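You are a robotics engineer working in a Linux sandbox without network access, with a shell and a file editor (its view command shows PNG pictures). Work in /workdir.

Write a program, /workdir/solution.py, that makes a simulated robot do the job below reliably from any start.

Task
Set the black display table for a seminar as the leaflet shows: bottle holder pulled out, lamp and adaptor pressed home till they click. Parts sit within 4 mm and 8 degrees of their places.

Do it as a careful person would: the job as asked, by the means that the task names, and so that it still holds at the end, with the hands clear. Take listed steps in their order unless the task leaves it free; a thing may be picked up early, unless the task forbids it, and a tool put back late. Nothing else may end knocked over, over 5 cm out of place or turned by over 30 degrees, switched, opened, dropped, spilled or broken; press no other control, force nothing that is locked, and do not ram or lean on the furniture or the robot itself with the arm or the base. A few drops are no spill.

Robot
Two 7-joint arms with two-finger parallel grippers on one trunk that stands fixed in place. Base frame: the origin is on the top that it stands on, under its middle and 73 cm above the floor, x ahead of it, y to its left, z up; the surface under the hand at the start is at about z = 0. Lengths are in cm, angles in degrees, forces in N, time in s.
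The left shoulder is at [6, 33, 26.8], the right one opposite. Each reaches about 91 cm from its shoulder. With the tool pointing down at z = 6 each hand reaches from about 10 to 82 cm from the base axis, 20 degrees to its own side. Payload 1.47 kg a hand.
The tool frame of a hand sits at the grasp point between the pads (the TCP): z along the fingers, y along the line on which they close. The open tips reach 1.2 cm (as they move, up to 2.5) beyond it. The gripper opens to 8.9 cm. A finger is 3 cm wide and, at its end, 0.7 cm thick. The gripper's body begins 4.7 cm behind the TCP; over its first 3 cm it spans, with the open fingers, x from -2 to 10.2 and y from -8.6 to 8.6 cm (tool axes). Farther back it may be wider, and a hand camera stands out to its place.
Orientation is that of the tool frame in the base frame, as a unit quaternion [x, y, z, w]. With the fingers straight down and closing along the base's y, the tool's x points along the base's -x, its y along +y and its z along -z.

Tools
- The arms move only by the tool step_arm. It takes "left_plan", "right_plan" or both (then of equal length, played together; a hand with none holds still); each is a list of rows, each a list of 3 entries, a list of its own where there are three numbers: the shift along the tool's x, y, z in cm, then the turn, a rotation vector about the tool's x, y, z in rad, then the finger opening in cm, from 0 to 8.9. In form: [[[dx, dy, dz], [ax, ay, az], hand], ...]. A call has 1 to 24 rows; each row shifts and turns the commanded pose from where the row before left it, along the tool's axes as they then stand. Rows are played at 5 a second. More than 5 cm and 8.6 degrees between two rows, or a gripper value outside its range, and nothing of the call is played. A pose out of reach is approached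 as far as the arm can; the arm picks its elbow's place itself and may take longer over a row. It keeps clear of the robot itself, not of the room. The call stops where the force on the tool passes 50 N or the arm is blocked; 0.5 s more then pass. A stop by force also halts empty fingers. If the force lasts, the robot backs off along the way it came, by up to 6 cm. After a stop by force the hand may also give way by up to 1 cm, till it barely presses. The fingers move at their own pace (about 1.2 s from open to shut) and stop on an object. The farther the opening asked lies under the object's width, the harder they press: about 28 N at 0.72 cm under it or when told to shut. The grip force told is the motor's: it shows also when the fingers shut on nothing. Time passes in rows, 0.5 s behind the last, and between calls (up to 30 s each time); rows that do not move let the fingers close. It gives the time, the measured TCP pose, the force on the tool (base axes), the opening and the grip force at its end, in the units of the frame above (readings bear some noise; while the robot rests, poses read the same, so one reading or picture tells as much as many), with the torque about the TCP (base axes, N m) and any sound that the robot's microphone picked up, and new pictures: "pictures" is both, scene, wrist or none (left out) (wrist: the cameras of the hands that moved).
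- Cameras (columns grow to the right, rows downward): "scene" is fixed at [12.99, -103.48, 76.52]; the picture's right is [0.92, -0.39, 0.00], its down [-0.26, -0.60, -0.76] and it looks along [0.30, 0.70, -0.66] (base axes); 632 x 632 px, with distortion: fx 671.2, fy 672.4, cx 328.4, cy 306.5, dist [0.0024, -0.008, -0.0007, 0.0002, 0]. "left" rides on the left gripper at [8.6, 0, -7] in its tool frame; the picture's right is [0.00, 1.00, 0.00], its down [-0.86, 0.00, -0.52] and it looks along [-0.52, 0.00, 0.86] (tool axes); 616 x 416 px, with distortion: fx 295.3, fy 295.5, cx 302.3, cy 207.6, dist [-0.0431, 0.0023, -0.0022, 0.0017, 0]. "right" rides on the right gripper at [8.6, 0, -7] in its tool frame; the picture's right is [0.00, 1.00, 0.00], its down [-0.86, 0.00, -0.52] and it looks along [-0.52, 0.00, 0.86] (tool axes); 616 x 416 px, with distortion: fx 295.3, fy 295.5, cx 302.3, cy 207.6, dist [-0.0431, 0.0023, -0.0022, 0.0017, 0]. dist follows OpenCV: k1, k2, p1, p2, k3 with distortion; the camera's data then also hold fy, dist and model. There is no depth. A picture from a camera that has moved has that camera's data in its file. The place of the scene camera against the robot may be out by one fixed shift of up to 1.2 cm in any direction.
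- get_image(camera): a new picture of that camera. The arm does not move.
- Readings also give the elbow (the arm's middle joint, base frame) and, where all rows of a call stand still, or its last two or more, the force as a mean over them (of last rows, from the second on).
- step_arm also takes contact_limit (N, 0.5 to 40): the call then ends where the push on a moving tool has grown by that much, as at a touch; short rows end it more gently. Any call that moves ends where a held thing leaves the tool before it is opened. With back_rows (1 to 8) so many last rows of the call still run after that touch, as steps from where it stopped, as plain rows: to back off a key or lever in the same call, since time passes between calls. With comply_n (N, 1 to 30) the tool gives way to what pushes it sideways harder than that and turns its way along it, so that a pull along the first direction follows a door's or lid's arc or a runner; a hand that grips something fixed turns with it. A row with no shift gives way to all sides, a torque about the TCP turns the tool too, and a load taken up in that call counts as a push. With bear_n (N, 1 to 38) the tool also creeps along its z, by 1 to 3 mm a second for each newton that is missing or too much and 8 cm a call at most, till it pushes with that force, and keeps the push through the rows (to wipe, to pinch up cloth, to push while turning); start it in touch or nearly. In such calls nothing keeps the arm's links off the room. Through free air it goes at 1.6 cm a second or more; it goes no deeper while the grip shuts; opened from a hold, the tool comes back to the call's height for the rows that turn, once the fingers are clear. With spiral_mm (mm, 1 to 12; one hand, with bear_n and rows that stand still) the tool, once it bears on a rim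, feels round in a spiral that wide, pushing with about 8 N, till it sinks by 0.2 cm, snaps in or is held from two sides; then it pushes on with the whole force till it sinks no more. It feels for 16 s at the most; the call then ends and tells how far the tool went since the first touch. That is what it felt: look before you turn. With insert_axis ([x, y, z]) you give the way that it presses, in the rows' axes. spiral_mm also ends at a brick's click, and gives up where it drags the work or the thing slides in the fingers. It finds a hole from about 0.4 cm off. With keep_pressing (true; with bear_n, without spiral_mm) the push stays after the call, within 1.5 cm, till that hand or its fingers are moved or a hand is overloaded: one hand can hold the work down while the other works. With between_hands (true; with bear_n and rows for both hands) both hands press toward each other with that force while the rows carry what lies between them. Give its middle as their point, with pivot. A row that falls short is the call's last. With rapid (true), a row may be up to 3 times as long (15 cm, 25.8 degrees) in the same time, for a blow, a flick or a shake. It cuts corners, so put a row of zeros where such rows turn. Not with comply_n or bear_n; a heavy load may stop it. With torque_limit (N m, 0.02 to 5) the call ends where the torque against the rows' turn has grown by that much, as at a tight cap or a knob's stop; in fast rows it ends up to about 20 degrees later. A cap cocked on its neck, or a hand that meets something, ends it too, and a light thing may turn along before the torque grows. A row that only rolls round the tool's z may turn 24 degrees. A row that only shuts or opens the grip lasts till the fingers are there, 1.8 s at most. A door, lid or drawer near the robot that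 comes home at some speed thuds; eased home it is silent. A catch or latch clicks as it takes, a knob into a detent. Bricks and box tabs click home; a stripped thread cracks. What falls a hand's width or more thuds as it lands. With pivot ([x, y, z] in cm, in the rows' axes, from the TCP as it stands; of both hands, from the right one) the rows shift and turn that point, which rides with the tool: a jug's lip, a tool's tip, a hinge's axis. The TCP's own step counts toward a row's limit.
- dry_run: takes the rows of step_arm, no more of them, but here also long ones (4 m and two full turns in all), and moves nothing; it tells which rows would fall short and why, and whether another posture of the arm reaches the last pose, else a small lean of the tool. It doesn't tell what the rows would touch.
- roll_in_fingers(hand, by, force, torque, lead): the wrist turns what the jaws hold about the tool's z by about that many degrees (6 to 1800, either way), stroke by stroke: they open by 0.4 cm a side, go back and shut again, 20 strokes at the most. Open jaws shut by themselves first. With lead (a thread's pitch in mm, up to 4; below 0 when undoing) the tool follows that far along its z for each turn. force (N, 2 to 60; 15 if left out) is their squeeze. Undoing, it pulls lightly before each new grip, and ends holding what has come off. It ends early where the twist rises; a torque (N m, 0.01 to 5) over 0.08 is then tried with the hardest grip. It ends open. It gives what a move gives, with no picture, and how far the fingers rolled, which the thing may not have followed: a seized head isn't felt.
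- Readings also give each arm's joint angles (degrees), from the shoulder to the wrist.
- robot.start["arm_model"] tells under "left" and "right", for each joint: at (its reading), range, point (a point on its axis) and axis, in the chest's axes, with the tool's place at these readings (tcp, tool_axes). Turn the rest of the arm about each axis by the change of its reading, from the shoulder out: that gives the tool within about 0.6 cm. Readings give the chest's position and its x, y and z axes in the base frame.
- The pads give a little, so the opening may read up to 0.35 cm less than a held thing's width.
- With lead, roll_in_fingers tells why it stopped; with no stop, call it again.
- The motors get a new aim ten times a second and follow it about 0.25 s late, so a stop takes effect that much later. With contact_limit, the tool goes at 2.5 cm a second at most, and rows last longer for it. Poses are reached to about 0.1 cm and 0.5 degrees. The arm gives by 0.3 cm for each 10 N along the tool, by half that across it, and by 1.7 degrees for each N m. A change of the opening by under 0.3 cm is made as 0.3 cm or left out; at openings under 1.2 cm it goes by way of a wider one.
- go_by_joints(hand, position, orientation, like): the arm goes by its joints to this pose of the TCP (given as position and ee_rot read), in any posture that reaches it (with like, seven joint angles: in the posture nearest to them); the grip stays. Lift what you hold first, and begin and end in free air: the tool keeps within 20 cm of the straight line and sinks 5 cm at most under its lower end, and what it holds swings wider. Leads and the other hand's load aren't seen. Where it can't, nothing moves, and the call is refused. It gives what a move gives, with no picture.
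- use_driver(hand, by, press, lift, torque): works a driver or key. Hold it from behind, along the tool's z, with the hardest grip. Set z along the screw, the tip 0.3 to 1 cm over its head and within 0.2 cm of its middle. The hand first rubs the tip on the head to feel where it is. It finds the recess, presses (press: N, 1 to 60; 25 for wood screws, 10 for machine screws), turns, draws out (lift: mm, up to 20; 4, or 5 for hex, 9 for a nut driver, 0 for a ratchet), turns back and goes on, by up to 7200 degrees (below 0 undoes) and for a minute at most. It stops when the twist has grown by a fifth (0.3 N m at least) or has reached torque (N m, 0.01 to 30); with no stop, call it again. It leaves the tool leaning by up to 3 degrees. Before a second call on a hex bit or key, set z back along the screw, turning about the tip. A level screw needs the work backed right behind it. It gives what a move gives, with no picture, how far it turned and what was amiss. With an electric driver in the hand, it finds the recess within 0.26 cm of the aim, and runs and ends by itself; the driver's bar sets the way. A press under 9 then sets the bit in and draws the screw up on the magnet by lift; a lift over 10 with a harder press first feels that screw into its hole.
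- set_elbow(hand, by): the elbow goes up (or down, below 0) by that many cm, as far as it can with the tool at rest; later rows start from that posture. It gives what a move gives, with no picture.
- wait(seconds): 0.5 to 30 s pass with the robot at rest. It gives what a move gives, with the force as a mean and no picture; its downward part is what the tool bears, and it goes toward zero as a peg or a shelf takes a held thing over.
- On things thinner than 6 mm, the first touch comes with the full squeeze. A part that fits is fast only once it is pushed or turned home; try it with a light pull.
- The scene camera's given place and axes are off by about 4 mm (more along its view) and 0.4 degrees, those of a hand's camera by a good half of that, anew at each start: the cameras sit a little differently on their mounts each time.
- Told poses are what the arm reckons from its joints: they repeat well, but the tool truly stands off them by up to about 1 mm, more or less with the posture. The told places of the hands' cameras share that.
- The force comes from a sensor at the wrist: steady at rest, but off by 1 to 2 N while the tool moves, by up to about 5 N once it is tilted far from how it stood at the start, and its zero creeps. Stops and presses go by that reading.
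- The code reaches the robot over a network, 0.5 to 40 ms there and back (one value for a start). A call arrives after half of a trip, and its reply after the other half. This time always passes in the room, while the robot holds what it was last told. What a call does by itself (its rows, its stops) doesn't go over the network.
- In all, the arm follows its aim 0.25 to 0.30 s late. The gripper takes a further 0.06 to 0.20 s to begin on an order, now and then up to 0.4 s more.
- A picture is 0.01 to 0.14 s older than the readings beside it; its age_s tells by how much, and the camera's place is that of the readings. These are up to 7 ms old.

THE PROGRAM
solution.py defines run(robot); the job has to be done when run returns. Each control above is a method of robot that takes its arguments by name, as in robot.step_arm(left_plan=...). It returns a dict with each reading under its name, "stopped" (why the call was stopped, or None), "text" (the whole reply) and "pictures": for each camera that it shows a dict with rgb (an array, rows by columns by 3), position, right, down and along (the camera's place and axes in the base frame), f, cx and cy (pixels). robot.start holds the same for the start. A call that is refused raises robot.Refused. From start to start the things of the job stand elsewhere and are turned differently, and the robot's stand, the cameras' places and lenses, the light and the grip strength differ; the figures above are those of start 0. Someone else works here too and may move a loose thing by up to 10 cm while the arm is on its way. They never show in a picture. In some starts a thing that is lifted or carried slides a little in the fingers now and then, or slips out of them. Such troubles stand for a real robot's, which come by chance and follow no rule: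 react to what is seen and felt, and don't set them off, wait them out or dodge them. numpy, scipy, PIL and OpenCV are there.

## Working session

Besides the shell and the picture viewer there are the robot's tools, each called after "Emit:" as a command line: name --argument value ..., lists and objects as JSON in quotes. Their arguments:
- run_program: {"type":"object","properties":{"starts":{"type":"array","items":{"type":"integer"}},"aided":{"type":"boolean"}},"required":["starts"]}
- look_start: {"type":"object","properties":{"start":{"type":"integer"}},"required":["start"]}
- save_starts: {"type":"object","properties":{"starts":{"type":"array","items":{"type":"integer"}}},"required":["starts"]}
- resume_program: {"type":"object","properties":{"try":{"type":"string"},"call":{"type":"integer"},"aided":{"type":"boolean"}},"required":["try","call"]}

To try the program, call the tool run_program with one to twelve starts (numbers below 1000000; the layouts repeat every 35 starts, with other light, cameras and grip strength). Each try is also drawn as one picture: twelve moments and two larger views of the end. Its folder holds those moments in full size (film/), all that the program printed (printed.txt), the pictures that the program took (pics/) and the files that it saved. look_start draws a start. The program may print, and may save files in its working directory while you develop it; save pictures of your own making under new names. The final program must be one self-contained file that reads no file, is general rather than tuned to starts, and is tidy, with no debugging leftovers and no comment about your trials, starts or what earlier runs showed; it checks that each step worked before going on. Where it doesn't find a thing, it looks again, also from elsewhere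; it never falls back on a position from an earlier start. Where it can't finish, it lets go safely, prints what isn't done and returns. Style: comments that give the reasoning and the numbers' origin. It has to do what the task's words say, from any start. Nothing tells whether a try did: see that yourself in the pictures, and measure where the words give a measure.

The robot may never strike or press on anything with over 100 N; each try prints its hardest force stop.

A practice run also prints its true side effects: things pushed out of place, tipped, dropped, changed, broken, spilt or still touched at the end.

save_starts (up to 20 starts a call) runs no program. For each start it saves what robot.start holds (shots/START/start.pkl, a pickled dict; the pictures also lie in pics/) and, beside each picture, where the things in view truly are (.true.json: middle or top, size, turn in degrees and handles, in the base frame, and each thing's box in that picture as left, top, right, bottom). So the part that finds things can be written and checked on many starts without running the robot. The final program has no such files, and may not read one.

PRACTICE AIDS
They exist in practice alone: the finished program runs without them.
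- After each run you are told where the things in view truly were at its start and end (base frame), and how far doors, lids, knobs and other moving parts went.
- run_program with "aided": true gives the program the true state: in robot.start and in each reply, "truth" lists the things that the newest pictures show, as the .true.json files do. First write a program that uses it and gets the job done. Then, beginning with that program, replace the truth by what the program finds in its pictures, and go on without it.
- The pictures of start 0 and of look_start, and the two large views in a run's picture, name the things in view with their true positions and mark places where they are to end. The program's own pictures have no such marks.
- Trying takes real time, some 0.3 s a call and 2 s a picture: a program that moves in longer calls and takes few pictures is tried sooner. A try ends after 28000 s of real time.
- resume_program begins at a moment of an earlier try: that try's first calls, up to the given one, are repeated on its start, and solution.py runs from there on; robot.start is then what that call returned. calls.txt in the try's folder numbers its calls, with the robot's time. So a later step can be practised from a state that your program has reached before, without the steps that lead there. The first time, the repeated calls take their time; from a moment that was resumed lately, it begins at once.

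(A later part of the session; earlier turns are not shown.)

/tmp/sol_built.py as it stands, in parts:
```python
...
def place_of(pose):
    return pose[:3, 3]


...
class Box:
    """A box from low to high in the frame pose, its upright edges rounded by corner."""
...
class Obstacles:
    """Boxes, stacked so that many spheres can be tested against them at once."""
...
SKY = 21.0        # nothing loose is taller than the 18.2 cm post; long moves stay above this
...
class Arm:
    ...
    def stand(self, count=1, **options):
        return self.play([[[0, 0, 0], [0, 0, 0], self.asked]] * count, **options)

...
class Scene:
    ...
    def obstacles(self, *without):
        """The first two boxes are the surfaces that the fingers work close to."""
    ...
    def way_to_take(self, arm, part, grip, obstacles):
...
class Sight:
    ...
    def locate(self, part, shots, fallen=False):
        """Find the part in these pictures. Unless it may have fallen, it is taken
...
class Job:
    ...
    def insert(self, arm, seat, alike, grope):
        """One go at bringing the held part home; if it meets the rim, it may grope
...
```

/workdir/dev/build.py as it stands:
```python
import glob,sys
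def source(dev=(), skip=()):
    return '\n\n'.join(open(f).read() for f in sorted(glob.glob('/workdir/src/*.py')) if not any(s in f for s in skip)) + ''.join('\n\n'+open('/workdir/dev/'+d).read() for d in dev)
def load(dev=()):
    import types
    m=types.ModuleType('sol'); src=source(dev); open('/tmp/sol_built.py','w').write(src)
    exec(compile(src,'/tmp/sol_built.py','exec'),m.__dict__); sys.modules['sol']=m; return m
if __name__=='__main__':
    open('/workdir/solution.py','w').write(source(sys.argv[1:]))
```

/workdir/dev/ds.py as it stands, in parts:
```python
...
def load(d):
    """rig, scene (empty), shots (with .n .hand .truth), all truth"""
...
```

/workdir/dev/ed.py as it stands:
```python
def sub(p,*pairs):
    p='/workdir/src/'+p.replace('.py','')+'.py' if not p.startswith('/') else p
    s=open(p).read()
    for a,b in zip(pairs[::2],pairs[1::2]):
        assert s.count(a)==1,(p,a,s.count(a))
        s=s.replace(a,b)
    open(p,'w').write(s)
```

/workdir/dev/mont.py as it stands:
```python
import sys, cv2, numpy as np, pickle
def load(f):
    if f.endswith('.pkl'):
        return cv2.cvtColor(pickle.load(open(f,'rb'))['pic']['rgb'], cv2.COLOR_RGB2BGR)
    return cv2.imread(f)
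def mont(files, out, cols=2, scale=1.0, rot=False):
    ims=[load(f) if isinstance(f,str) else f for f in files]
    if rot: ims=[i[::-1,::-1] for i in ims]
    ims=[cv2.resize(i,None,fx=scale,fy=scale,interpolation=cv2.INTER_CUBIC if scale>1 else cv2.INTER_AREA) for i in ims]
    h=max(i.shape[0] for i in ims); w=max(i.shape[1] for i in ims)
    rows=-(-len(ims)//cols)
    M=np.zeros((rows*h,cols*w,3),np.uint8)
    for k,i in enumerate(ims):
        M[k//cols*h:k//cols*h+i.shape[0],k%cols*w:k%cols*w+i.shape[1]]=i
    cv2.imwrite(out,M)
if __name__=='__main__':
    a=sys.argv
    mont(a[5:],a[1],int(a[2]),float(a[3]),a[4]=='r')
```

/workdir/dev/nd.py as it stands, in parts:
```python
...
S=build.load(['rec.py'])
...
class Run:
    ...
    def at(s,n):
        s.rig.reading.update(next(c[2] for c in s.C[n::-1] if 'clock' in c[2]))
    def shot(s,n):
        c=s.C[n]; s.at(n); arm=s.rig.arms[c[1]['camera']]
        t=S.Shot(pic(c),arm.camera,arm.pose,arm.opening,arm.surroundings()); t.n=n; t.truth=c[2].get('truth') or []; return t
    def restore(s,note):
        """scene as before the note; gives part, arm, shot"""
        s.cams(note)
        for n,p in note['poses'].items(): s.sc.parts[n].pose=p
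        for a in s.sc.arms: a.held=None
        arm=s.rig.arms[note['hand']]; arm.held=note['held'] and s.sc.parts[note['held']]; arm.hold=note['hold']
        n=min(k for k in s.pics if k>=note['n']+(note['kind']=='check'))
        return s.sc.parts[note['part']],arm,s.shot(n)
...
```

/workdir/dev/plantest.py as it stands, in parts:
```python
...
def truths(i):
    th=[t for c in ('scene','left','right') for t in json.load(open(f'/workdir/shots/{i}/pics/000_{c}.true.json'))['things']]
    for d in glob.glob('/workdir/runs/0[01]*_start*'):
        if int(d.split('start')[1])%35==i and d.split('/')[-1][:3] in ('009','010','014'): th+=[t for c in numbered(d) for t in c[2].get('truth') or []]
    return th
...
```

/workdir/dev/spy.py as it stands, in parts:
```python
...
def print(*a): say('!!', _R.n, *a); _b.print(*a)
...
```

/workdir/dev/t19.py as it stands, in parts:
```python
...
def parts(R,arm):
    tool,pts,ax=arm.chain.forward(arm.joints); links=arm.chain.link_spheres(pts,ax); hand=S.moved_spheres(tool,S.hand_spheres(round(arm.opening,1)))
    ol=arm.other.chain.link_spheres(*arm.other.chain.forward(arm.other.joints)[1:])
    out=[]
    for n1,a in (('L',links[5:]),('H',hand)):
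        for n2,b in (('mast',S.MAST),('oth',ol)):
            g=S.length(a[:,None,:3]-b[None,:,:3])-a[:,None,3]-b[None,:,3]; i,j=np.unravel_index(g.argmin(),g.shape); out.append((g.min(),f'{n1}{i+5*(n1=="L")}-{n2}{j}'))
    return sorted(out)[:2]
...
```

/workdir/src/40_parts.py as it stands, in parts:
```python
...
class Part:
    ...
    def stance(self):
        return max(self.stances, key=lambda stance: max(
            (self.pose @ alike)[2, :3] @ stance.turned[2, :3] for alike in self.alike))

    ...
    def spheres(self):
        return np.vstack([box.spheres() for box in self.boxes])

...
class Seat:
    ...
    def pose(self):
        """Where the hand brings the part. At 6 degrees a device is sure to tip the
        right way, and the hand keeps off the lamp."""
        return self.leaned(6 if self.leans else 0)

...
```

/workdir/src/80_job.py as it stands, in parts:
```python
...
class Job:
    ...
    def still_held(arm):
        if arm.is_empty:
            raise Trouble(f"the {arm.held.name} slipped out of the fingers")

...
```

```bash
cd /workdir && ls runs | tail -20; ls runs/018_start102 runs/018_start102/film; head -40 runs/018_start102/calls.txt | cut -c1-220; cat dev/nd.py
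```

```text
015_start47
015_start61
015_start67
016_start102
016_start71
016_start80
016_start81
016_start82
016_start88
017_start102
017_start71
017_start80
017_start81
017_start88
018_start102
018_start52
018_start55
018_start71
018_start80
018_start88
runs/018_start102:
calls.pkl
calls.txt
film
film.png
log.txt
notes.pkl
pics
printed.txt
solution.py

runs/018_start102/film:
00_0s.png
01_5s.png
02_16s.png
03_23s.png
04_34s.png
05_39s.png
06_50s.png
07_56s.png
08_68s.png
09_74s.png
10_80s.png
11_80s.png
1 1.9 s step_arm
2 3.3 s step_arm
3 5.0 s go_by_joints
4 7.5 s go_by_joints
5 9.1 s go_by_joints
6 10.1 s wait
7 10.1 s get_image
8 11.8 s go_by_joints
9 14.2 s go_by_joints
10 16.4 s go_by_joints
11 17.7 s go_by_joints
12 19.3 s step_arm
13 20.9 s step_arm
14 22.5 s go_by_joints
15 24.2 s go_by_joints
16 25.9 s go_by_joints
17 26.9 s wait
18 26.9 s get_image
19 28.6 s go_by_joints
20 30.2 s go_by_joints
21 31.6 s go_by_joints
22 33.0 s go_by_joints
23 33.8 s step_arm
24 34.6 s step_arm
25 36.1 s go_by_joints
26 37.7 s go_by_joints
27 39.4 s go_by_joints
28 40.4 s wait
29 40.4 s get_image
30 42.3 s go_by_joints
31 44.6 s go_by_joints
32 46.2 s go_by_joints
33 47.6 s go_by_joints
34 49.2 s step_arm
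35 50.0 s step_arm
36 51.7 s go_by_joints
37 54.0 s go_by_joints
38 55.7 s go_by_joints
39 56.7 s wait
40 56.8 s get_image
import sys,time; sys.path.insert(0,'/workdir/dev')
import build,numpy as np,glob,json,pickle,cv2; from calls import *
from mont import mont
np.set_printoptions(precision=2,suppress=True,linewidth=170)
S=build.load(['rec.py'])
NAMES = {'pen block':'pen block','adaptor':'mains adaptor','lamp post':'lamp post','lamp head':'lamp head','bottle':'small bottle','tablet':'display tablet','phone':'phone',
  'first marker':'board marker','second marker':'board marker','adaptor rest':'adaptor rest'}
class Fake:
    class Refused(Exception): pass
    def __init__(s,start): s.start=start
class Run:
    def __init__(s,d):
        s.d=d=d if d.startswith('/') else glob.glob('/workdir/runs/'+d)[0]; s.C=numbered(d); s.notes=pickle.load(open(d+'/notes.pkl','rb'))
        s.rig=S.Rig(Fake(s.C[0][2])); s.sc=S.Scene(s.rig); s.si=S.Sight(s.sc); s.pics=[n for n,c in enumerate(s.C) if c[0]=='get_image']
        if s.notes: s.cams(s.notes[0])
    def cams(s,note):
        for h,(e,g) in note['cams'].items(): s.rig.arms[h].camera.error=e; s.rig.arms[h].camera.gain=g
    def at(s,n):
        s.rig.reading.update(next(c[2] for c in s.C[n::-1] if 'clock' in c[2]))
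    def shot(s,n):
        c=s.C[n]; s.at(n); arm=s.rig.arms[c[1]['camera']]
        t=S.Shot(pic(c),arm.camera,arm.pose,arm.opening,arm.surroundings()); t.n=n; t.truth=c[2].get('truth') or []; return t
    def restore(s,note):
        """scene as before the note; gives part, arm, shot"""
        s.cams(note)
        for n,p in note['poses'].items(): s.sc.parts[n].pose=p
        for a in s.sc.arms: a.held=None
        arm=s.rig.arms[note['hand']]; arm.held=note['held'] and s.sc.parts[note['held']]; arm.hold=note['hold']
        n=min(k for k in s.pics if k>=note['n']+(note['kind']=='check'))
        return s.sc.parts[note['part']],arm,s.shot(n)
    def true(s,shot,part,near):
        ts=[t for t in shot.truth if t['name']==NAMES.get(part.name)]
        if not ts: return None
        t=min(ts,key=lambda t:S.length(np.array(t['centre'])-S.place_of(near))); P=near.copy(); P[:3,3]=t['centre']; return P
def overlay(shot,items,boxes=(),crop=None,scale=2,gamma=.7):
    im=cv2.resize((255*(shot.raw[...,::-1]/255.)**gamma).astype(np.uint8),None,fx=scale,fy=scale,interpolation=cv2.INTER_CUBIC)
    for shape,pose,col in items:
        l=shot.lines(shape,pose,boxes)
        if len(l):
            for p in shot.project(S.carry(pose,l.points)): cv2.circle(im,tuple(np.round((p+.5)*scale-.5).astype(int)),1,col,-1)
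    if crop is not None:
        c,r=crop; x,y=np.round(shot.project(np.array(c,float))*scale).astype(int); r=int(r*scale)
        im=cv2.copyMakeBorder(im,r,r,r,r,0); x=int(np.clip(x,0,616*scale)); y=int(np.clip(y,0,416*scale)); im=im[y:y+2*r,x:x+2*r].copy()
    cv2.putText(im,str(shot.n),(3,15),0,.5,(0,0,255),1)
    return im
```

View /workdir/start0/pics/000_scene.png

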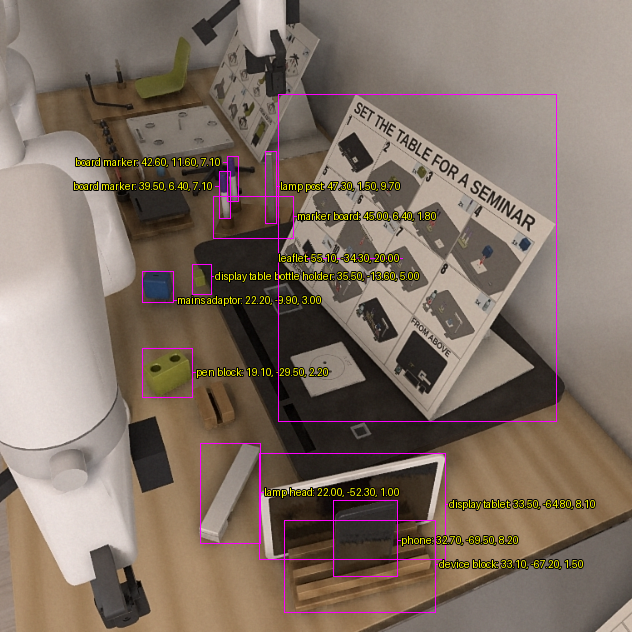

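```bash
cd /workdir && cat runs/018_start102/printed.txt | cut -c1-250 | head -20; cat dev/mont.py; ls shots | wc -l; ls shots/32/pics; python3 - <<'E'
import sys; sys.path.insert(0,'dev')
import cv2,numpy as np
ims=[cv2.imread(f) for f in ['shots/32/pics/000_scene.png','runs/018_start102/film/02_16s.png','runs/018_start102/film/10_80s.png','runs/018_start102/film/11_80s.png']]
print([i.shape for i in ims])
ims=[cv2.resize(i,(int(i.shape[1]*500/i.shape[0]),500)) for i in ims]
cv2.imwrite('v/a.png',np.vstack([cv2.resize(np.hstack(ims[:2]),(1200,500)),cv2.resize(np.hstack(ims[2:]),(1200,500))]))
E
```

```text
Trouble: the left arm did not arrive: stopped (left hand): the force on the tool passed its limit at 50 N (the readings are from after the stop); the commanded pose is now the measured one
Trouble: the left arm did not arrive: stopped (left hand): the force on the tool passed its limit at 50 N (the readings are from after the stop); the commanded pose is now the measured one
Trouble: the left arm did not arrive: stopped (left hand): the force on the tool passed its limit at 50 N (the readings are from after the stop); the commanded pose is now the measured one
Trouble: the left arm did not arrive: stopped (left hand): the force on the tool passed its limit at 50 N (the readings are from after the stop); the commanded pose is now the measured one
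Trouble: the left arm did not arrive: stopped (left hand): the force on the tool passed its limit at 50 N (the readings are from after the stop); the commanded pose is now the measured one
Not done: put the pen block in its place
Not done: put the first marker in its place
Not done: put the second marker in its place
Not done: put the adaptor in its place
Not done: put the lamp post in its place
Not done: put the lamp head in its place
Not done: pull the bottle holder out
Not done: put the bottle in its place
Not done: put the tablet in its place
Not done: put the phone in its place
import sys, cv2, numpy as np, pickle
def load(f):
    if f.endswith('.pkl'):
        return cv2.cvtColor(pickle.load(open(f,'rb'))['pic']['rgb'], cv2.COLOR_RGB2BGR)
    return cv2.imread(f)
def mont(files, out, cols=2, scale=1.0, rot=False):
    ims=[load(f) if isinstance(f,str) else f for f in files]
    if rot: ims=[i[::-1,::-1] for i in ims]
    ims=[cv2.resize(i,None,fx=scale,fy=scale,interpolation=cv2.INTER_CUBIC if scale>1 else cv2.INTER_AREA) for i in ims]
    h=max(i.shape[0] for i in ims); w=max(i.shape[1] for i in ims)
    rows=-(-len(ims)//cols)
    M=np.zeros((rows*h,cols*w,3),np.uint8)
    for k,i in enumerate(ims):
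        M[k//cols*h:k//cols*h+i.shape[0],k%cols*w:k%cols*w+i.shape[1]]=i
    cv2.imwrite(out,M)
if __name__=='__main__':
    a=sys.argv
    mont(a[5:],a[1],int(a[2]),float(a[3]),a[4]=='r')
35
000_left.json
000_left.png
000_left.true.json
000_right.json
000_right.png
000_right.true.json
000_scene.json
000_scene.png
000_scene.true.json
[(632, 632, 3), (400, 640, 3), (400, 640, 3), (400, 640, 3)]
```

View /workdir/v/a.png

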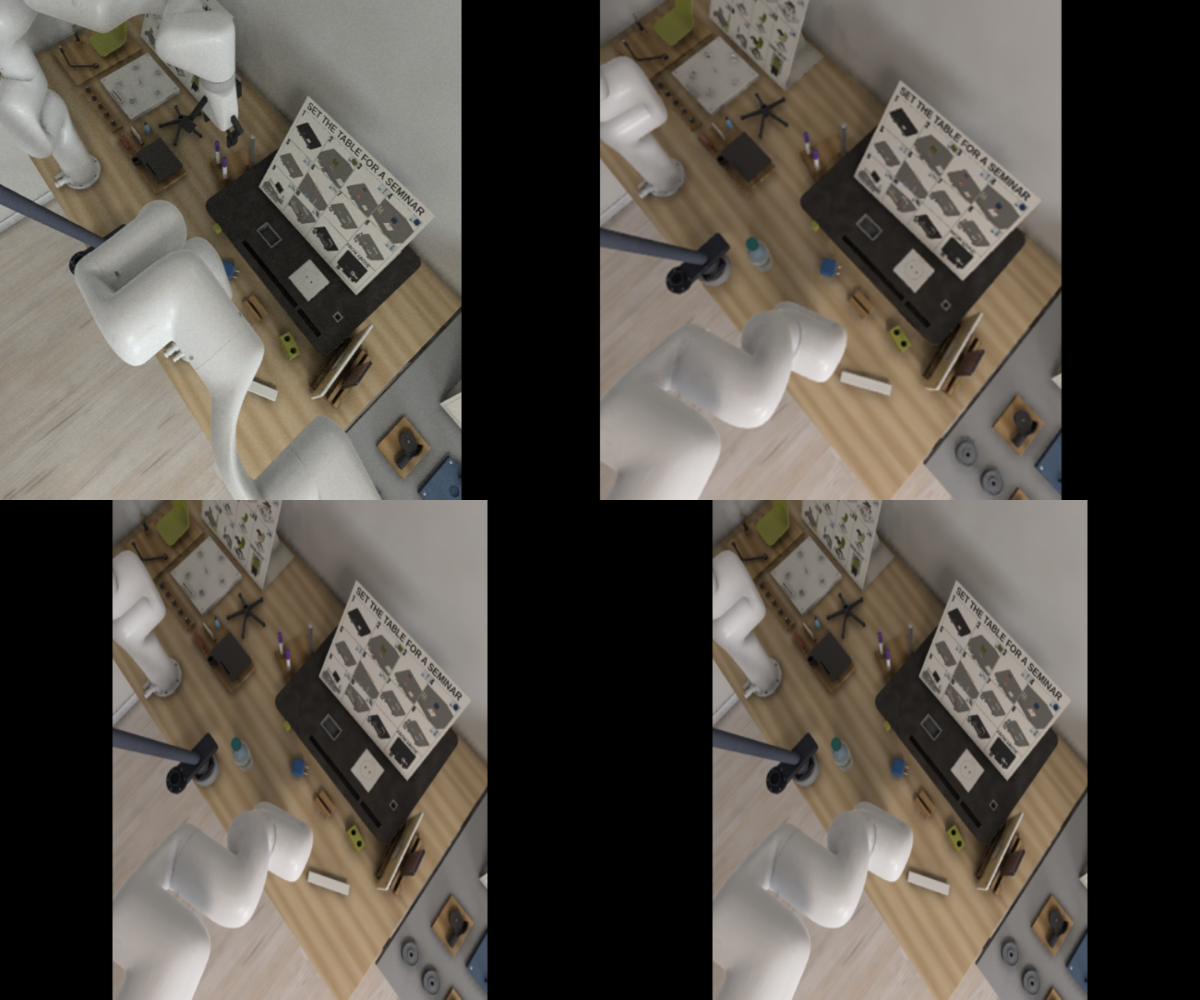

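```bash
cd /workdir && export OMP_NUM_THREADS=1 OPENBLAS_NUM_THREADS=1 && cat > dev/t27.py <<'E'
from nd import *
R=Run('018_start102')
for n,c in enumerate(R.C):
    if c[2].get('stopped'):
        R.at(n); a=R.rig.arms['left']; sp=a.spheres(); k=np.argmax(sp[:,1]+sp[:,3])
        print(n,c[0],c[2]['left_position'],c[2]['left_wrist_force'],c[2]['left_wrist_torque'],c[2]['left_joint angles'],'ymax',sp[k],sp[k,1]+sp[k,3])
TR=pickle.load(open('/workdir/dev/truths.pkl','rb'))
for i in range(35):
    h=[t for t in TR[i] if t['name']=='display table bottle holder']
    if h: print(i,np.round(np.array(h[0]['centre'][:2])-[5.8,18.35],1),end='; ')
E
cd dev && python3 t27.py
```

```text
11 go_by_joints [-5.56, 84.42, 50.69] [0.7, -0.3, 0.2] [0.07, 0.07, 0.04] [-88.8, -3.6, -14.0, 83.0, 1.2, 76.6, -45.2] ymax [-0.02 88.59 60.78  2.1 ] 90.6914530987298
22 go_by_joints [-7.59, 84.34, 50.87] [0.3, -0.2, -0.7] [0.03, 0.06, 0.04] [-90.5, -3.6, -14.7, 83.3, 1.8, 75.3, -44.7] ymax [-2.38 88.58 61.05  2.1 ] 90.67500486236365
33 go_by_joints [-5.81, 84.27, 50.48] [0.6, 0.1, -0.4] [0.01, 0.08, 0.03] [-89.7, -3.3, -13.7, 82.8, 1.8, 77.3, -45.6] ymax [-0.36 88.56 60.49  2.1 ] 90.66036553918305
44 go_by_joints [-4.98, 84.21, 50.44] [0.6, 0.2, 0.4] [-0.05, 0.08, 0.04] [-89.0, -2.9, -13.9, 82.0, 2.5, 78.5, -46.8] ymax [ 0.52 88.51 60.46  2.1 ] 90.61127831156428
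55 go_by_joints [-7.86, 84.34, 50.97] [1.2, -0.9, 0.2] [0.13, 0.09, 0.0] [-89.8, -3.6, -15.6, 83.3, 1.9, 75.0, -44.2] ymax [-2.67 88.63 61.18  2.1 ] 90.72920851047927
56 go_by_joints [-10.04, 84.24, 51.32] [0.0, -0.2, -0.1] [0.04, -0.01, -0.01] [-90.5, -3.3, -16.8, 82.9, 0.9, 73.9, -41.5] ymax [-5.22 88.74 61.63  2.1 ] 90.83531688278673
0 [ 29.7 -32. ]; 1 [ 29.7 -22. ]; 2 [29.7 -2. ]; 3 [ 24.7 -32. ]; 4 [29.7 -2. ]; 5 [29.7 -2. ]; 6 [29.7 -2. ]; 7 [29.7 -2. ]; 8 [24.7  3. ]; 9 [ 29.7 -27. ]; 10 [29.7 -2. ]; 11 [29.7 -2. ]; 12 [ 29.7 -22. ]; 13 [29.7 -2. ]; 14 [29.7 -2. ]; 15 [29.7 -2. ]; 16 [29.7 -2. ]; 17 [19.7 -2. ]; 18 [ 29.7 -22. ]; 19 [24.7  3. ]; 21 [ 24.7 -17. ]; 22 [29.7 -2. ]; 23 [ 29.7 -22. ]; 24 [29.7 -2. ]; 25 [29.7 -2. ]; 26 [29.7 -2. ]; 27 [24.7 -7. ]; 28 [29.7 -2. ]; 29 [24.7  3. ]; 30 [29.7 -2. ]; 31 [29.7 -2. ]; 32 [ 29.7 -32. ]; 33 [ 24.7 -32. ]; 34 [ 29.7 -22. ]; 
```

```bash
cd /workdir && for d in runs/0{0[6-9],1}*; do if [ -f $d/printed.txt ] && grep -q "slipped" $d/printed.txt; then echo "$(basename $d): $(grep -c . $d/printed.txt) $(grep slipped $d/printed.txt | sed 's/Trouble: the //; s/ slipped out of the fingers//' | tr '\n' ',') notdone=$(grep -c 'Not done' $d/printed.txt)"; fi; done; ls runs | wc -l; cat dev/spy.py dev/rec.py
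```

```text
016_start88: 12 adaptor, notdone=7
018_start52: 15 pen block, notdone=10
46
# ---- development only: logging against the truth (never fed back into the program)
import traceback as _tb
NAMES = {'pen block':'pen block','adaptor':'mains adaptor','lamp post':'lamp post','lamp head':'lamp head','bottle':'small bottle','tablet':'display tablet','phone':'phone',
  'first marker':'board marker','second marker':'board marker','adaptor rest':'adaptor rest'}
_R = None; _fits = []
def _err(name, pose, frame=None):
    ts = [t for t in _R.last if t['name'] == NAMES.get(name)] or [t for t in _R.all[::-1] if t['name'] == NAMES.get(name)][:2 if 'marker' in name else 1]
    if not ts or pose is None: return ''
    t = min(ts, key=lambda t: length(np.array(t['centre']) - place_of(pose)))
    d = place_of(pose) - t['centre']
    if frame is not None: d = d @ frame[:3, :3]
    dy = (yaw_of(pose) - t['yaw'] + 45) % 90 - 45 if name not in ('bottle', 'first marker', 'second marker') else 0
    return 'err %s yaw %.1f tilt %s' % (np.round(d, 2).tolist(), dy, t['tilt'])
def _wrap(cls, name, after=None, before=None):
    f = getattr(cls, name) if cls else globals()[name]
    def g(*a, **k):
        if before: before(*a, **k)
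        r = f(*a, **k)
        if after: after(r, *a, **k)
        return r
    setattr(cls, name, g) if cls else globals().__setitem__(name, g)
_notes = []
def _note(kind, part, arm, **k):
    _notes.append(dict(kind=kind, part=part.name, n=_R.n, hand=arm.hand, held=arm.held and arm.held.name, hold=None if arm.hold is None else arm.hold.copy(),
        poses={n: None if p.pose is None else p.pose.copy() for n, p in _job.scene.parts.items()}, cams={a.hand: (a.camera.error, a.camera.gain) for a in _job.scene.arms}, **k))
_wrap(None, 'fit', lambda r, *a, **k: _fits.append(r))
_sup = lambda i=-1: '%.2f/%d' % _fits[i][1:]
_wrap(Sight, 'check', lambda r, s, part, arm: say(' ', _R.n, 'check', part.name, r, _sup(), _err(part.name, part.pose) or place_of(inverse(s.table.pose) @ part.pose)), lambda s, part, arm: _note('check', part, arm))
_held = lambda arm: ('moved', place_of(arm.hold) - place_of(_notes[-1]['hold']), 'ang', gap(arm.hold, _notes[-1]['hold'])[1], _err(arm.held.name, arm.pose @ arm.hold, arm.pose))
_wrap(Sight, 'in_hand', lambda r, s, arm, shot: say(' ', _R.n, 'hand', _sup(-5), '%.2f' % max(f.support for f in _fits[-4:]), *_held(arm)), lambda s, arm, shot: _note('hand', arm.held, arm))
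_wrap(Sight, 'settle_hold', lambda r, s, arm: say(' ', _R.n, 'rest', _sup(), *_held(arm)), lambda s, arm: _note('check', arm.held, arm))
_wrap(Sight, 'confirm', lambda r, s, seat, arm: (say(' ', _R.n, 'confirm', seat.part.name, r, _sup(), 'off %.2f %.1f' % seat.part.offset(seat.rest), _err(seat.part.name, seat.part.pose)), _note('confirm', seat.part, arm)))
_wrap(Sight, 'aim', lambda r, s, arm, seat: say('      shift', r, _sup(), *([_err(arm.held.name, arm.pose @ arm.hold, arm.pose)] if seat.leans else [])), lambda s, arm, seat: seat.leans and _note('hand', arm.held, arm))
_wrap(Sight, 'locate', lambda r, s, part, shots, fallen=False: say(' ', _R.n, 'locate', part.name, len(shots), r and (np.round(place_of(inverse(s.table.pose) @ part.pose), 1).tolist(), 'up', np.round(part.pose[2, :3], 2).tolist()), _err(part.name, part.pose)))
_wrap(Sight, 'tell_ends', lambda r, s, part: say(' ', _R.n, 'ends', part.name, yaw_of(part.pose), _R.truth.get(NAMES[part.name], {}).get('yaw')))
_wrap(Job, 'install', None, lambda s, seat: say('==', seat.part.name, _R.n, s.rig.reading.get('clock'), 'cpu', _time.process_time()))
_wrap(Job, 'pull_holder', None, lambda s: say('== pull', _R.n))
_wrap(Job, 'close_in', None, lambda s, plan, part: say('  plan', part.name, plan.arm.hand, plan.cost, 'width', plan.grip.width, 'tilt', np.degrees(np.arccos(-(part.pose @ plan.grip.tool)[2, 2]))))
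_wrap(Job, 'insert', lambda r, s, arm, seat, alike, grope: say(' ', _R.n, 'insert', r, 'off', place_of(arm.pose @ arm.hold) - place_of(seat.pose)))
_wrap(Arm, 'play', lambda r, arm, rows, **o: 'spiral_mm' in o and say('      SPIRAL', place_of(arm.pose)))
_wrap(Job, 'try_length', lambda r, s, arm, *a: say(' ', _R.n, 'LENGTH', place_of(arm.hold) - place_of(_notes[-1]['hold'])))
_wrap(Sight, 'missing', lambda r, s, shots, parts: r and say('  MISSING', [p.name for p in r]))
_wrap(Job, 'let_go', None, lambda s, arm: say('  LETGO', arm.held.name, arm.is_empty, place_of(arm.pose)))
_wrap(Scene, 'detour', lambda r, s, seat: say('  detour', seat.part.name, r and (round(r[0], 1), np.round(place_of(r[1].pose), 1).tolist())))
def print(*a): say('!!', _R.n, *a); _b.print(*a)
def _judge():
    h = [t for t in _R.all if t['name'] == 'display table bottle holder']
    if not h: return
    _R.get_image(camera='scene'); tb = flat(h[0]['centre'][0] - 5.8, h[0]['centre'][1] - HOLDER_Y, 0); out = []
    for name, seat in _job.scene.seats.items():
        if 'second' in name: continue
        for t in [t for t in _R.last if t['name'] == NAMES[name]] or [t for t in _R.all if t['name'] == NAMES[name]][-1:]:
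            out.append('%s %s y%d t%d' % (name.split()[-1][:4], np.round(carry(inverse(tb), t['centre']), 1).tolist(), t['yaw'], t['tilt']))
    say('JUDGE', '; '.join(out).replace(', ', ','))
def run(robot):
    global _R, _job
    _R = Recorder(robot); _job = Job(_R)
    try: _job.run(); _judge()
    except Exception: say(_tb.format_exc()); raise
    finally: _pickle.dump(_notes, open('notes.pkl', 'wb')); say('END', _job.rig.reading.get('clock'), 'cpu', _time.process_time())
# ---- development only: recorder
import pickle as _pickle, builtins as _b, time as _time
_log = None
def say(*a):
    global _log
    _log = _log or open('log.txt', 'w')
    _b.print(*[np.round(x, 2).tolist() if isinstance(x, np.ndarray) else (round(float(x), 2) if isinstance(x, (float, np.floating)) else x) for x in a], file=_log, flush=True)
class Recorder:
    def __init__(s, robot):
        s.r = robot; s.Refused = robot.Refused; s.start = robot.start; s.f = open('calls.pkl', 'wb'); s.n = 0; s.truth = {}; s.all = []; s.last = []
        s.keep('start', {}, robot.start)
    def keep(s, name, a, r):
        d = dict(r)
        d['pictures'] = {c: {**p, 'rgb': cv2.imencode('.png', p['rgb'], [cv2.IMWRITE_PNG_COMPRESSION, 1])[1]} for c, p in (r.get('pictures') or {}).items()}
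        _pickle.dump((name, a, d), s.f); s.f.flush()
        if r.get('truth') and r.get('pictures'): s.last = r['truth']; s.all += r['truth']
        for t in r.get('truth') or []: s.truth[t['name']] = t
    def __getattr__(s, name):
        def f(**a):
            try: r = getattr(s.r, name)(**a)
            except s.Refused as e:
                _pickle.dump((name, a, str(e)), s.f); say('   REFUSED', name, str(e)); raise
            s.n += 1; s.keep(name, a, r)
            extra = [l for l in r['text'].split('\n') if not l.startswith(('clock', 'left_', 'right_', 'chest', 'left joints', 'right joints', 'pictures', 'taken'))]
            extra = [l.replace('the force on the tool changed by as much as was asked; the commanded pose now lies on the row\'s line, as far along as the tool got', 'TOUCH') for l in extra]
            if extra: say('   #', s.n, name, r.get('clock'), ' | '.join(extra)[:420])
            return r
        return f
def tpose(t):
    return flat(t['centre'][0], t['centre'][1], t['yaw'], t['centre'][2])
```

```bash
cd /workdir && cat src/20_shapes.py | sed -n 1,200p
```

```text
# ---------------------------------------------------------------------------
# Shapes: what a thing looks like (pieces, marks) and what room it takes (boxes)
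# ---------------------------------------------------------------------------

def box_corners(low, high):
    return np.array(list(itertools.product(*zip(low, high))), float)


def ring(radius, z, x=0.0, y=0.0, count=24):
    angle = np.linspace(0, 2 * np.pi, count, endpoint=False)
    return np.column_stack([x + radius * np.cos(angle), y + radius * np.sin(angle), np.full(count, z)])


def oblong(x, y, z, deep, wide):
    """The corners of a level rectangle about (x, y), anticlockwise."""
    return np.array([(x + i * deep / 2, y + j * wide / 2, z) for i, j in ((-1, -1), (1, -1), (1, 1), (-1, 1))])


def along(corners, spacing, closed=True):
    """Evenly spaced points on a polyline, with its direction there."""
    if closed:
        corners = np.vstack([corners, corners[:1]])
    legs = np.diff(corners, axis=0)
    ends = np.cumsum(length(legs))
    count = max(2, int(round(ends[-1] / spacing)))
    way = (np.arange(count) + 0.5) * ends[-1] / count
    leg = np.searchsorted(ends, way)
    directions = unit(legs[leg])
    return corners[leg + 1] - (ends[leg] - way)[:, None] * directions, directions


class Piece:
    """A convex piece of a thing: the hull of its corners."""

    def __init__(self, corners, paint=None):
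        self.corners, self.paint = np.array(corners, float), paint

    @classmethod
    def box(cls, low, high, paint=None, radii=0.05):
        """A box whose edges are rounded, by one radius or by one for each axis."""
        ball = np.vstack([ring(np.cos(angle), np.sin(angle), count=16) for angle in np.radians(range(-90, 91, 30))])
        return cls(np.vstack([corner + ball * radii for corner in
                              box_corners(np.add(low, radii), np.subtract(high, radii))]), paint)

    @classmethod
    def rod(cls, levels, paint=None, x=0.0):
        """A round, upright piece, given by pairs of radius and height."""
        return cls(np.vstack([ring(radius, z, x) for radius, z in levels]), paint)


class Mark:
    """A line on a face, anticlockwise about the face's normal; without a normal, a band
    round a rod. paint is the colour on its left, or 'light' or 'dark' if that side is
    just the lighter or darker one."""

    def __init__(self, corners, paint=None, normal=UP, closed=True):
        self.corners, self.paint = np.array(corners, float), paint
        self.normal, self.closed = normal, closed


class Lines:
    """Points on the lines that a camera sees of a shape, in the shape's frame."""

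    def __init__(self, points, directions, outward, paints):
        self.points, self.directions, self.outward, self.paints = points, directions, outward, paints

    def only(self, keep):
        return Lines(self.points[keep], self.directions[keep], self.outward[keep], self.paints[keep])

    def __len__(self):
        return len(self.points)


class Shape:
    """faces are level Marks of one colour each, by which the thing is sought from above."""

    def __init__(self, pieces=(), marks=(), faces=(), spacing=0.3):
        self.pieces, self.marks, self.faces, self.spacing = list(pieces), list(marks), faces, spacing
        self.middle = np.vstack([part.corners for part in self.pieces + self.marks]).mean(axis=0)

    def lines(self, eye):
        """The pieces' outlines and the marks that face the eye."""
        ahead = unit(self.middle - eye)
        across = unit(np.cross(ahead, np.eye(3)[np.argmin(np.abs(ahead))]))
        screen = np.array([across, np.cross(ahead, across)]).T

        def on_screen(points):
            return (points - eye) @ screen / np.maximum((points - eye) @ ahead, 0.5)[:, None]

        found, hulls = [], []
        for piece in self.pieces:
            order = cv2.convexHull(on_screen(piece.corners).astype(np.float32), returnPoints=False).ravel()
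            points, directions = along(piece.corners[order], self.spacing)
            outward = unit(np.cross(directions, points - eye))
            outward *= np.sign(((points - piece.corners.mean(axis=0)) * outward).sum(axis=1))[:, None]
            found.append([points, directions, outward, piece.paint])
            hulls.append(on_screen(piece.corners[order]))
        # Where two pieces overlap in the picture, neither shows an outline.
        for i, part in enumerate(found):
            spots = on_screen(part[0] + 0.1 * part[2])
            free = np.ones(len(spots), bool)
            for hull in hulls[:i] + hulls[i + 1:]:
                side, reach = np.roll(hull, -1, axis=0) - hull, spots[:, None] - hull
                free &= (side[:, 0] * reach[..., 1] - side[:, 1] * reach[..., 0] < 0).any(axis=1)
            part[:3] = [column[free] for column in part[:3]]
        for mark in self.marks:
            points, directions = along(mark.corners, self.spacing, mark.closed)
            normals = unit(points * [1, 1, 0]) if mark.normal is None else np.tile(mark.normal, (len(points), 1))
            facing = (unit(eye - points) * normals).sum(axis=1) > 0.25
            found.append([points[facing], directions[facing], np.cross(directions, normals)[facing], mark.paint])
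        return Lines(*(np.vstack([part[i] for part in found]) for i in range(3)),
                     np.concatenate([np.full(len(part[0]), part[3] or "", "U8") for part in found]))

    def faces_lying(self, turned, paints):
        """The faces that it shows to the sky when it is turned so; paints has its pieces' colours."""
        faces = []
        for paint in dict.fromkeys(paints):
            corners = carry(turned, np.vstack([piece.corners for piece, own in zip(self.pieces, paints) if own == paint]))
            rim = cv2.convexHull(corners[:, :2].astype(np.float32))[:, 0]
            faces.append(Mark(np.column_stack([rim, np.full(len(rim), 0.7 * corners[:, 2].max())]), paint))
        return faces


class Box:
    """A box from low to high in the frame pose, its upright edges rounded by corner."""

    def __init__(self, low, high, corner=0.0, pose=np.eye(4)):
        self.low, self.high = np.array(low, float), np.array(high, float)
        self.corner, self.pose = corner, pose

    def placed(self, pose):
        return Box(self.low, self.high, self.corner, pose @ self.pose)

    @property
    def corners(self):
        return carry(self.pose, box_corners(self.low, self.high))

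    def hides(self, eye, points, margin=0.0):
        """Which of the points lie behind this box, seen from the eye."""
        back = inverse(self.pose)
        start = carry(back, eye)
        ray = carry(back, points) - start
        ray[np.abs(ray) < 1e-9] = 1e-9
        one, other = (self.low - margin - start) / ray, (self.high + margin - start) / ray
        enter, leave = np.minimum(one, other).max(axis=1), np.maximum(one, other).min(axis=1)
        return (enter < leave) & (leave > 0) & (enter < 1 - (0.05 + 2 * margin) / length(ray))

    def spheres(self):
        """The box filled with spheres, for a thing that the hand carries."""
        size = self.high - self.low
        radius = max(min(size.min() / 2, 0.8), min(self.corner, size.min() / 2))
        steps = [np.linspace(low + radius, high - radius, int(np.ceil((high - low - 2 * radius) / 1.5 - 1e-6)) + 1)
                 for low, high in zip(self.low, self.high)]
        centres = carry(self.pose, list(itertools.product(*steps)))
        return np.column_stack([centres, np.full(len(centres), radius)])


class Obstacles:
    """Boxes, stacked so that many spheres can be tested against them at once."""

    def __init__(self, boxes):
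        backs = np.array([at(*-(box.low + box.high) / 2) @ inverse(box.pose) for box in boxes])
        self.turns, self.shifts = backs[:, :3, :3].reshape(-1, 3).T, backs[:, :3, 3]
        self.corners = np.array([box.corner for box in boxes])
        self.halves = np.array([(box.high - box.low) / 2 - [box.corner, box.corner, 0] for box in boxes])

    def clearances(self, spheres):
        """Each sphere's distance from each box; below 0 inside."""
        spheres = spheres.reshape(-1, 4)
        local = (spheres[:, :3] @ self.turns).reshape(len(spheres), -1, 3) + self.shifts
        over = np.abs(local) - self.halves
        level = (np.hypot(np.maximum(over[..., 0], 0), np.maximum(over[..., 1], 0))
                 + np.minimum(over[..., :2].max(axis=-1), 0) - self.corners)
        distance = (np.hypot(np.maximum(level, 0), np.maximum(over[..., 2], 0))
                    + np.minimum(np.maximum(level, over[..., 2]), 0))
        return distance - spheres[:, 3:]
```

```bash
cd /workdir && for d in runs/*; do if [ -f $d/log.txt ]; then echo "$(basename $d): $(grep -c thud $d/log.txt) $(grep -E 'Trouble' $d/printed.txt | grep -E 'slip|left the|held|no longer|elsewhere' | sed 's/Trouble: the //' | cut -c1-90 | sort | uniq -c | tr '\n' ',') nd=$(grep -c 'Not done' $d/printed.txt)"; fi; done; grep -n -B6 -A6 "LETGO" runs/018_start88/log.txt | cut -c1-260 | head -40;  grep -n -B6 -A6 "LETGO" runs/018_start52/log.txt | cut -c1-260 | head -20
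```

```text
007_start1: 0  nd=0
008_start1: 0  nd=0
009_start0: 0  nd=0
009_start8: 0  nd=0
010_start35: 0  nd=0
010_start36: 0  nd=0
010_start37: 0  nd=0
010_start38: 0  nd=0
010_start39: 0  nd=0
010_start40: 0  nd=0
010_start41: 0  nd=0
010_start42: 0  nd=0
010_start43: 0  nd=0
010_start44: 0  nd=0
010_start45: 0  nd=0
010_start46: 0  nd=0
011_start43: 0  nd=0
012_start43: 0  nd=0
013_start38: 0  nd=0
013_start43: 0  nd=0
014_start39: 0  nd=0
014_start43: 0  nd=0
015_start47: 0  nd=6
015_start61: 0       4 bottle is no longer where it was, nd=0
015_start67: 0  nd=8
016_start102: 2       2 bottle is no longer where it was,      2 right arm did not arrive: stopped (right hand): the held thing left the tool; the commande, nd=7
016_start71: 0  nd=10
016_start80: 0  nd=5
016_start81: 0  nd=5
016_start82: 0  nd=0
016_start88: 0       1 adaptor slipped out of the fingers, nd=7
017_start102: 0  nd=1
017_start71: 0  nd=10
017_start80: 0  nd=0
017_start81: 0  nd=0
017_start88: 0  nd=5
018_start102: 0  nd=10
018_start52: 0       1 pen block slipped out of the fingers, nd=10
018_start55: 0  nd=0
018_start71: 0  nd=0
018_start80: 0  nd=0
018_start88: 1       1 left arm did not arrive: stopped (left hand): the held thing left the tool; the commanded , nd=7
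53-  plan adaptor left 2.38 width 3.0 tilt 15.0
54-  165 check adaptor True 0.61/75 err [-0.0, -0.1, -0.05] yaw 0.4 tilt 0
55-  168 check adaptor True 0.53/75 err [0.02, -0.07, -0.05] yaw 0.3 tilt 0
56-  173 rest 0.47/67 moved [0.02, 0.05, 0.01] ang 0.0 err [0.02, 0.02, 0.06] yaw 0.1 tilt 1
57-   # 176 go_by_joints 297.5 heard: thud | stopped (left hand): the held thing left the tool; the commanded pose is now the measured one
58-!! 176 Trouble: the left arm did not arrive: stopped (left hand): the held thing left the tool; the commanded pose is now the measured one
59:  LETGO adaptor True [19.65, 4.15, 44.6]
60-  190 locate adaptor 4 ([-25.1, 35.1, 1.5], 'up', [-0.0, 1.0, 0.0]) err [0.15, 0.02, -0.0] yaw -1.6 tilt 90
61-== adaptor 190 314.9 cpu 60.18
62-  detour adaptor None
63-!! 190 Trouble: no hand gets at the adaptor
64-  203 locate adaptor 4 ([-25.1, 35.1, 1.5], 'up', [-0.0, 1.0, 0.0]) err [0.11, 0.03, -0.0] yaw -1.1 tilt 90
65-== adaptor 203 356.2 cpu 83.16
15-  plan pen block left 1.22 width 3.2 tilt 0.0
16-  62 check pen block True 0.65/119 err [0.03, -0.05, 0.0] yaw 0.1 tilt 0
17-  65 check pen block True 0.73/119 err [0.02, -0.04, 0.0] yaw 0.2 tilt 0
18-  70 rest 0.83/106 moved [-0.07, 0.03, 0.0] ang 0.0 err [0.07, 0.09, 0.0] yaw 0.1 tilt 0
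19-   # 71 step_arm 136.4 stopped in row 9 (left hand): the held thing left the tool; the commanded pose is now the measured one
20-!! 71 Trouble: the pen block slipped out of the fingers
21:  LETGO pen block True [3.61, -12.82, 11.61]
22-  97 locate pen block 4 ([-14.9, -14.8, 1.6], 'up', [-0.0, 1.0, 0.0]) err [0.06, -0.06, 0.0] yaw -0.4 tilt 90
23-== pen block 97 181.9 cpu 42.12
24-  detour pen block None
25-!! 97 Trouble: no hand gets at the pen block
26-  114 locate pen block 4 ([-14.9, -14.8, 1.6], 'up', [-0.0, 1.0, 0.0]) err [0.06, -0.03, 0.0] yaw -0.6 tilt 90
27-== pen block 114 223.4 cpu 63.2
```

```bash
cd /workdir/dev && cat ed.py build.py && python3 - <<'E'
from ed import sub
sub('40_parts','''# Other jobs stand to both sides, with leaflets of their own at the back, before the wall.
SURROUNDINGS = [Box((-15, 46, 0), (45, 110, 7)), Box((13, 53, 0), (45, 110, 35)),
                Box((-15, -110, 0), (45, -47, 7)), Box((10, -110, 0), (45, -49, 35)),
                Box((42, -200, 0), (60, 200, 200))]''',
'''# Other jobs stand to both sides, with leaflets of their own at the back. There are walls
# behind the bench and at its left end; far to the right, nothing is known to be free.
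SURROUNDINGS = [Box((-15, 46, 0), (45, 110, 7)), Box((13, 53, 0), (45, 110, 35)),
                Box((-15, -110, 0), (45, -47, 7)), Box((10, -110, 0), (45, -49, 35)),
                Box((42, -200, 0), (60, 200, 200)), Box((-200, 114, 0), (60, 200, 200)),
                Box((-200, -200, 0), (60, -90, 200))]''')
sub('60_planning','''            # Before the table is found: anything low, and a leaflet as near as it can stand.
            return Obstacles([Box((-60, -200, -20), (200, 200, SKY - 2)), Box((40, -200, 0), (200, 200, 34))])''',
'''            # Before the table is found: anything low, and a leaflet and walls as near as they can stand.
            return Obstacles([Box((-60, -200, -20), (200, 200, SKY - 2)), Box((40, -200, 0), (200, 200, 34)),
                              Box((-200, 80, 0), (200, 200, 200)), Box((-200, -200, 0), (200, -90, 200))])''')
E
cat > t28.py <<'E'
from nd import *
R=Run(sys.argv[1]); name=sys.argv[2]; n0,n1=map(int,sys.argv[3:5])
note=[x for x in R.notes if x['n']<n0][-1]; R.restore(note); sc=R.sc
for a in sc.arms: a.held=None
shots=[R.shot(n) for n in R.pics if n0<=n<=n1]; part=sc.parts[name]; part.pose=None
R.si.locate(part,shots,True); print(part.pose, sc.table.pose[:3,3])
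ob=sc.obstacles(part)
for g in part.stance.grips:
    for a in sc.arms:
        w=sc.way_to_take(a,part,g,ob)
        if w: print(a.hand,g.width,'%.1f %.1f'%(g.cost,w.cost),(part.pose@g.tool)[:3,2],(part.pose@g.tool)[:3,0])
print({n:S.place_of(p.pose).round(1).tolist() for n,p in sc.parts.items() if p.pose is not None})
E
export OMP_NUM_THREADS=1 OPENBLAS_NUM_THREADS=1; python3 t28.py 018_start52 "pen block" 72 97 & python3 t28.py 018_start88 adaptor 177 190 > /tmp/o2; wait; cat /tmp/o2
```

```text
def sub(p,*pairs):
    p='/workdir/src/'+p.replace('.py','')+'.py' if not p.startswith('/') else p
    s=open(p).read()
    for a,b in zip(pairs[::2],pairs[1::2]):
        assert s.count(a)==1,(p,a,s.count(a))
        s=s.replace(a,b)
    open(p,'w').write(s)
import glob,sys
def source(dev=(), skip=()):
    return '\n\n'.join(open(f).read() for f in sorted(glob.glob('/workdir/src/*.py')) if not any(s in f for s in skip)) + ''.join('\n\n'+open('/workdir/dev/'+d).read() for d in dev)
def load(dev=()):
    import types
    m=types.ModuleType('sol'); src=source(dev); open('/tmp/sol_built.py','w').write(src)
    exec(compile(src,'/tmp/sol_built.py','exec'),m.__dict__); sys.modules['sol']=m; return m
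if __name__=='__main__':
    open('/workdir/solution.py','w').write(source(sys.argv[1:]))
[[  0.92  -0.     0.4    4.76]
 [  0.4    0.    -0.92 -16.76]
 [ -0.     1.     0.     1.6 ]
 [  0.     0.     0.     1.  ]] [19.67 -1.98  0.  ]
left 6.0 1.0 1.6 [ 0. -0. -1.] [-0.4   0.92 -0.  ]
left 6.0 1.0 1.5 [ 0. -0. -1.] [-0.4   0.92 -0.  ]
{'table': [19.7, -2.0, 0.0], 'leaflet': [37.3, -2.7, 0.0], 'bottle holder': [19.7, 16.4, -0.0], 'marker board': [35.6, 34.4, 1.8], 'device block': [30.9, -37.0, 1.5], 'adaptor rest': [13.9, -7.6, 1.3], 'pen block': [4.8, -16.8, 1.6], 'first marker': [31.6, 30.6, 7.1], 'second marker': [30.3, 36.4, 7.1], 'adaptor': [12.8, 22.1, 2.9], 'lamp post': [40.6, 32.5, 9.7], 'lamp head': [15.7, -21.5, 1.0], 'bottle': [11.5, 8.2, 8.3], 'tablet': [31.2, -34.8, 8.1], 'phone': [30.6, -39.3, 8.2]}
[[ 0.69 -0.    0.72  4.65]
 [ 0.72  0.   -0.69 13.12]
 [-0.    1.    0.    1.5 ]
 [ 0.    0.    0.    1.  ]] [ 29.72 -21.96  -0.  ]
right 4.4 1.0 1.0 [ 0. -0. -1.] [-0.72  0.69 -0.  ]
right 4.4 1.0 2.5 [ 0. -0. -1.] [-0.72  0.69 -0.  ]
right 4.4 2.5 2.6 [ 0.19 -0.18 -0.97] [ 0.7  -0.67  0.26]
right 4.4 2.5 0.0 [ 0.19 -0.18 -0.97] [-0.7   0.67 -0.26]
right 4.4 2.5 0.3 [ 0.19 -0.18 -0.97] [-0.7   0.67 -0.26]
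right 4.4 4.0 2.8 [ 0.36 -0.34 -0.87] [ 0.63 -0.6   0.5 ]
right 4.4 4.0 1.2 [ 0.36 -0.34 -0.87] [-0.63  0.6  -0.5 ]
right 4.4 4.0 1.5 [ 0.36 -0.34 -0.87] [ 0.63 -0.6   0.5 ]
right 4.4 4.0 1.5 [ 0.36 -0.34 -0.87] [-0.63  0.6  -0.5 ]
{'table': [29.7, -22.0, -0.0], 'leaflet': [46.2, -20.2, -0.0], 'bottle holder': [29.7, -3.6, -0.0], 'marker board': [43.8, 18.8, 1.8], 'device block': [32.0, -57.2, 1.5], 'adaptor rest': [24.0, -27.6, 1.3], 'pen block': [39.7, -15.2, 7.0], 'first marker': [39.7, -16.7, 11.4], 'second marker': [39.7, -13.4, 11.4], 'adaptor': [4.7, 13.1, 1.5], 'lamp post': [47.6, 15.0, 9.7], 'lamp head': [18.1, -47.8, 1.0], 'bottle': [10.0, 3.0, 8.3], 'tablet': [32.3, -54.9, 8.1], 'phone': [31.7, -59.4, 8.2]}
```

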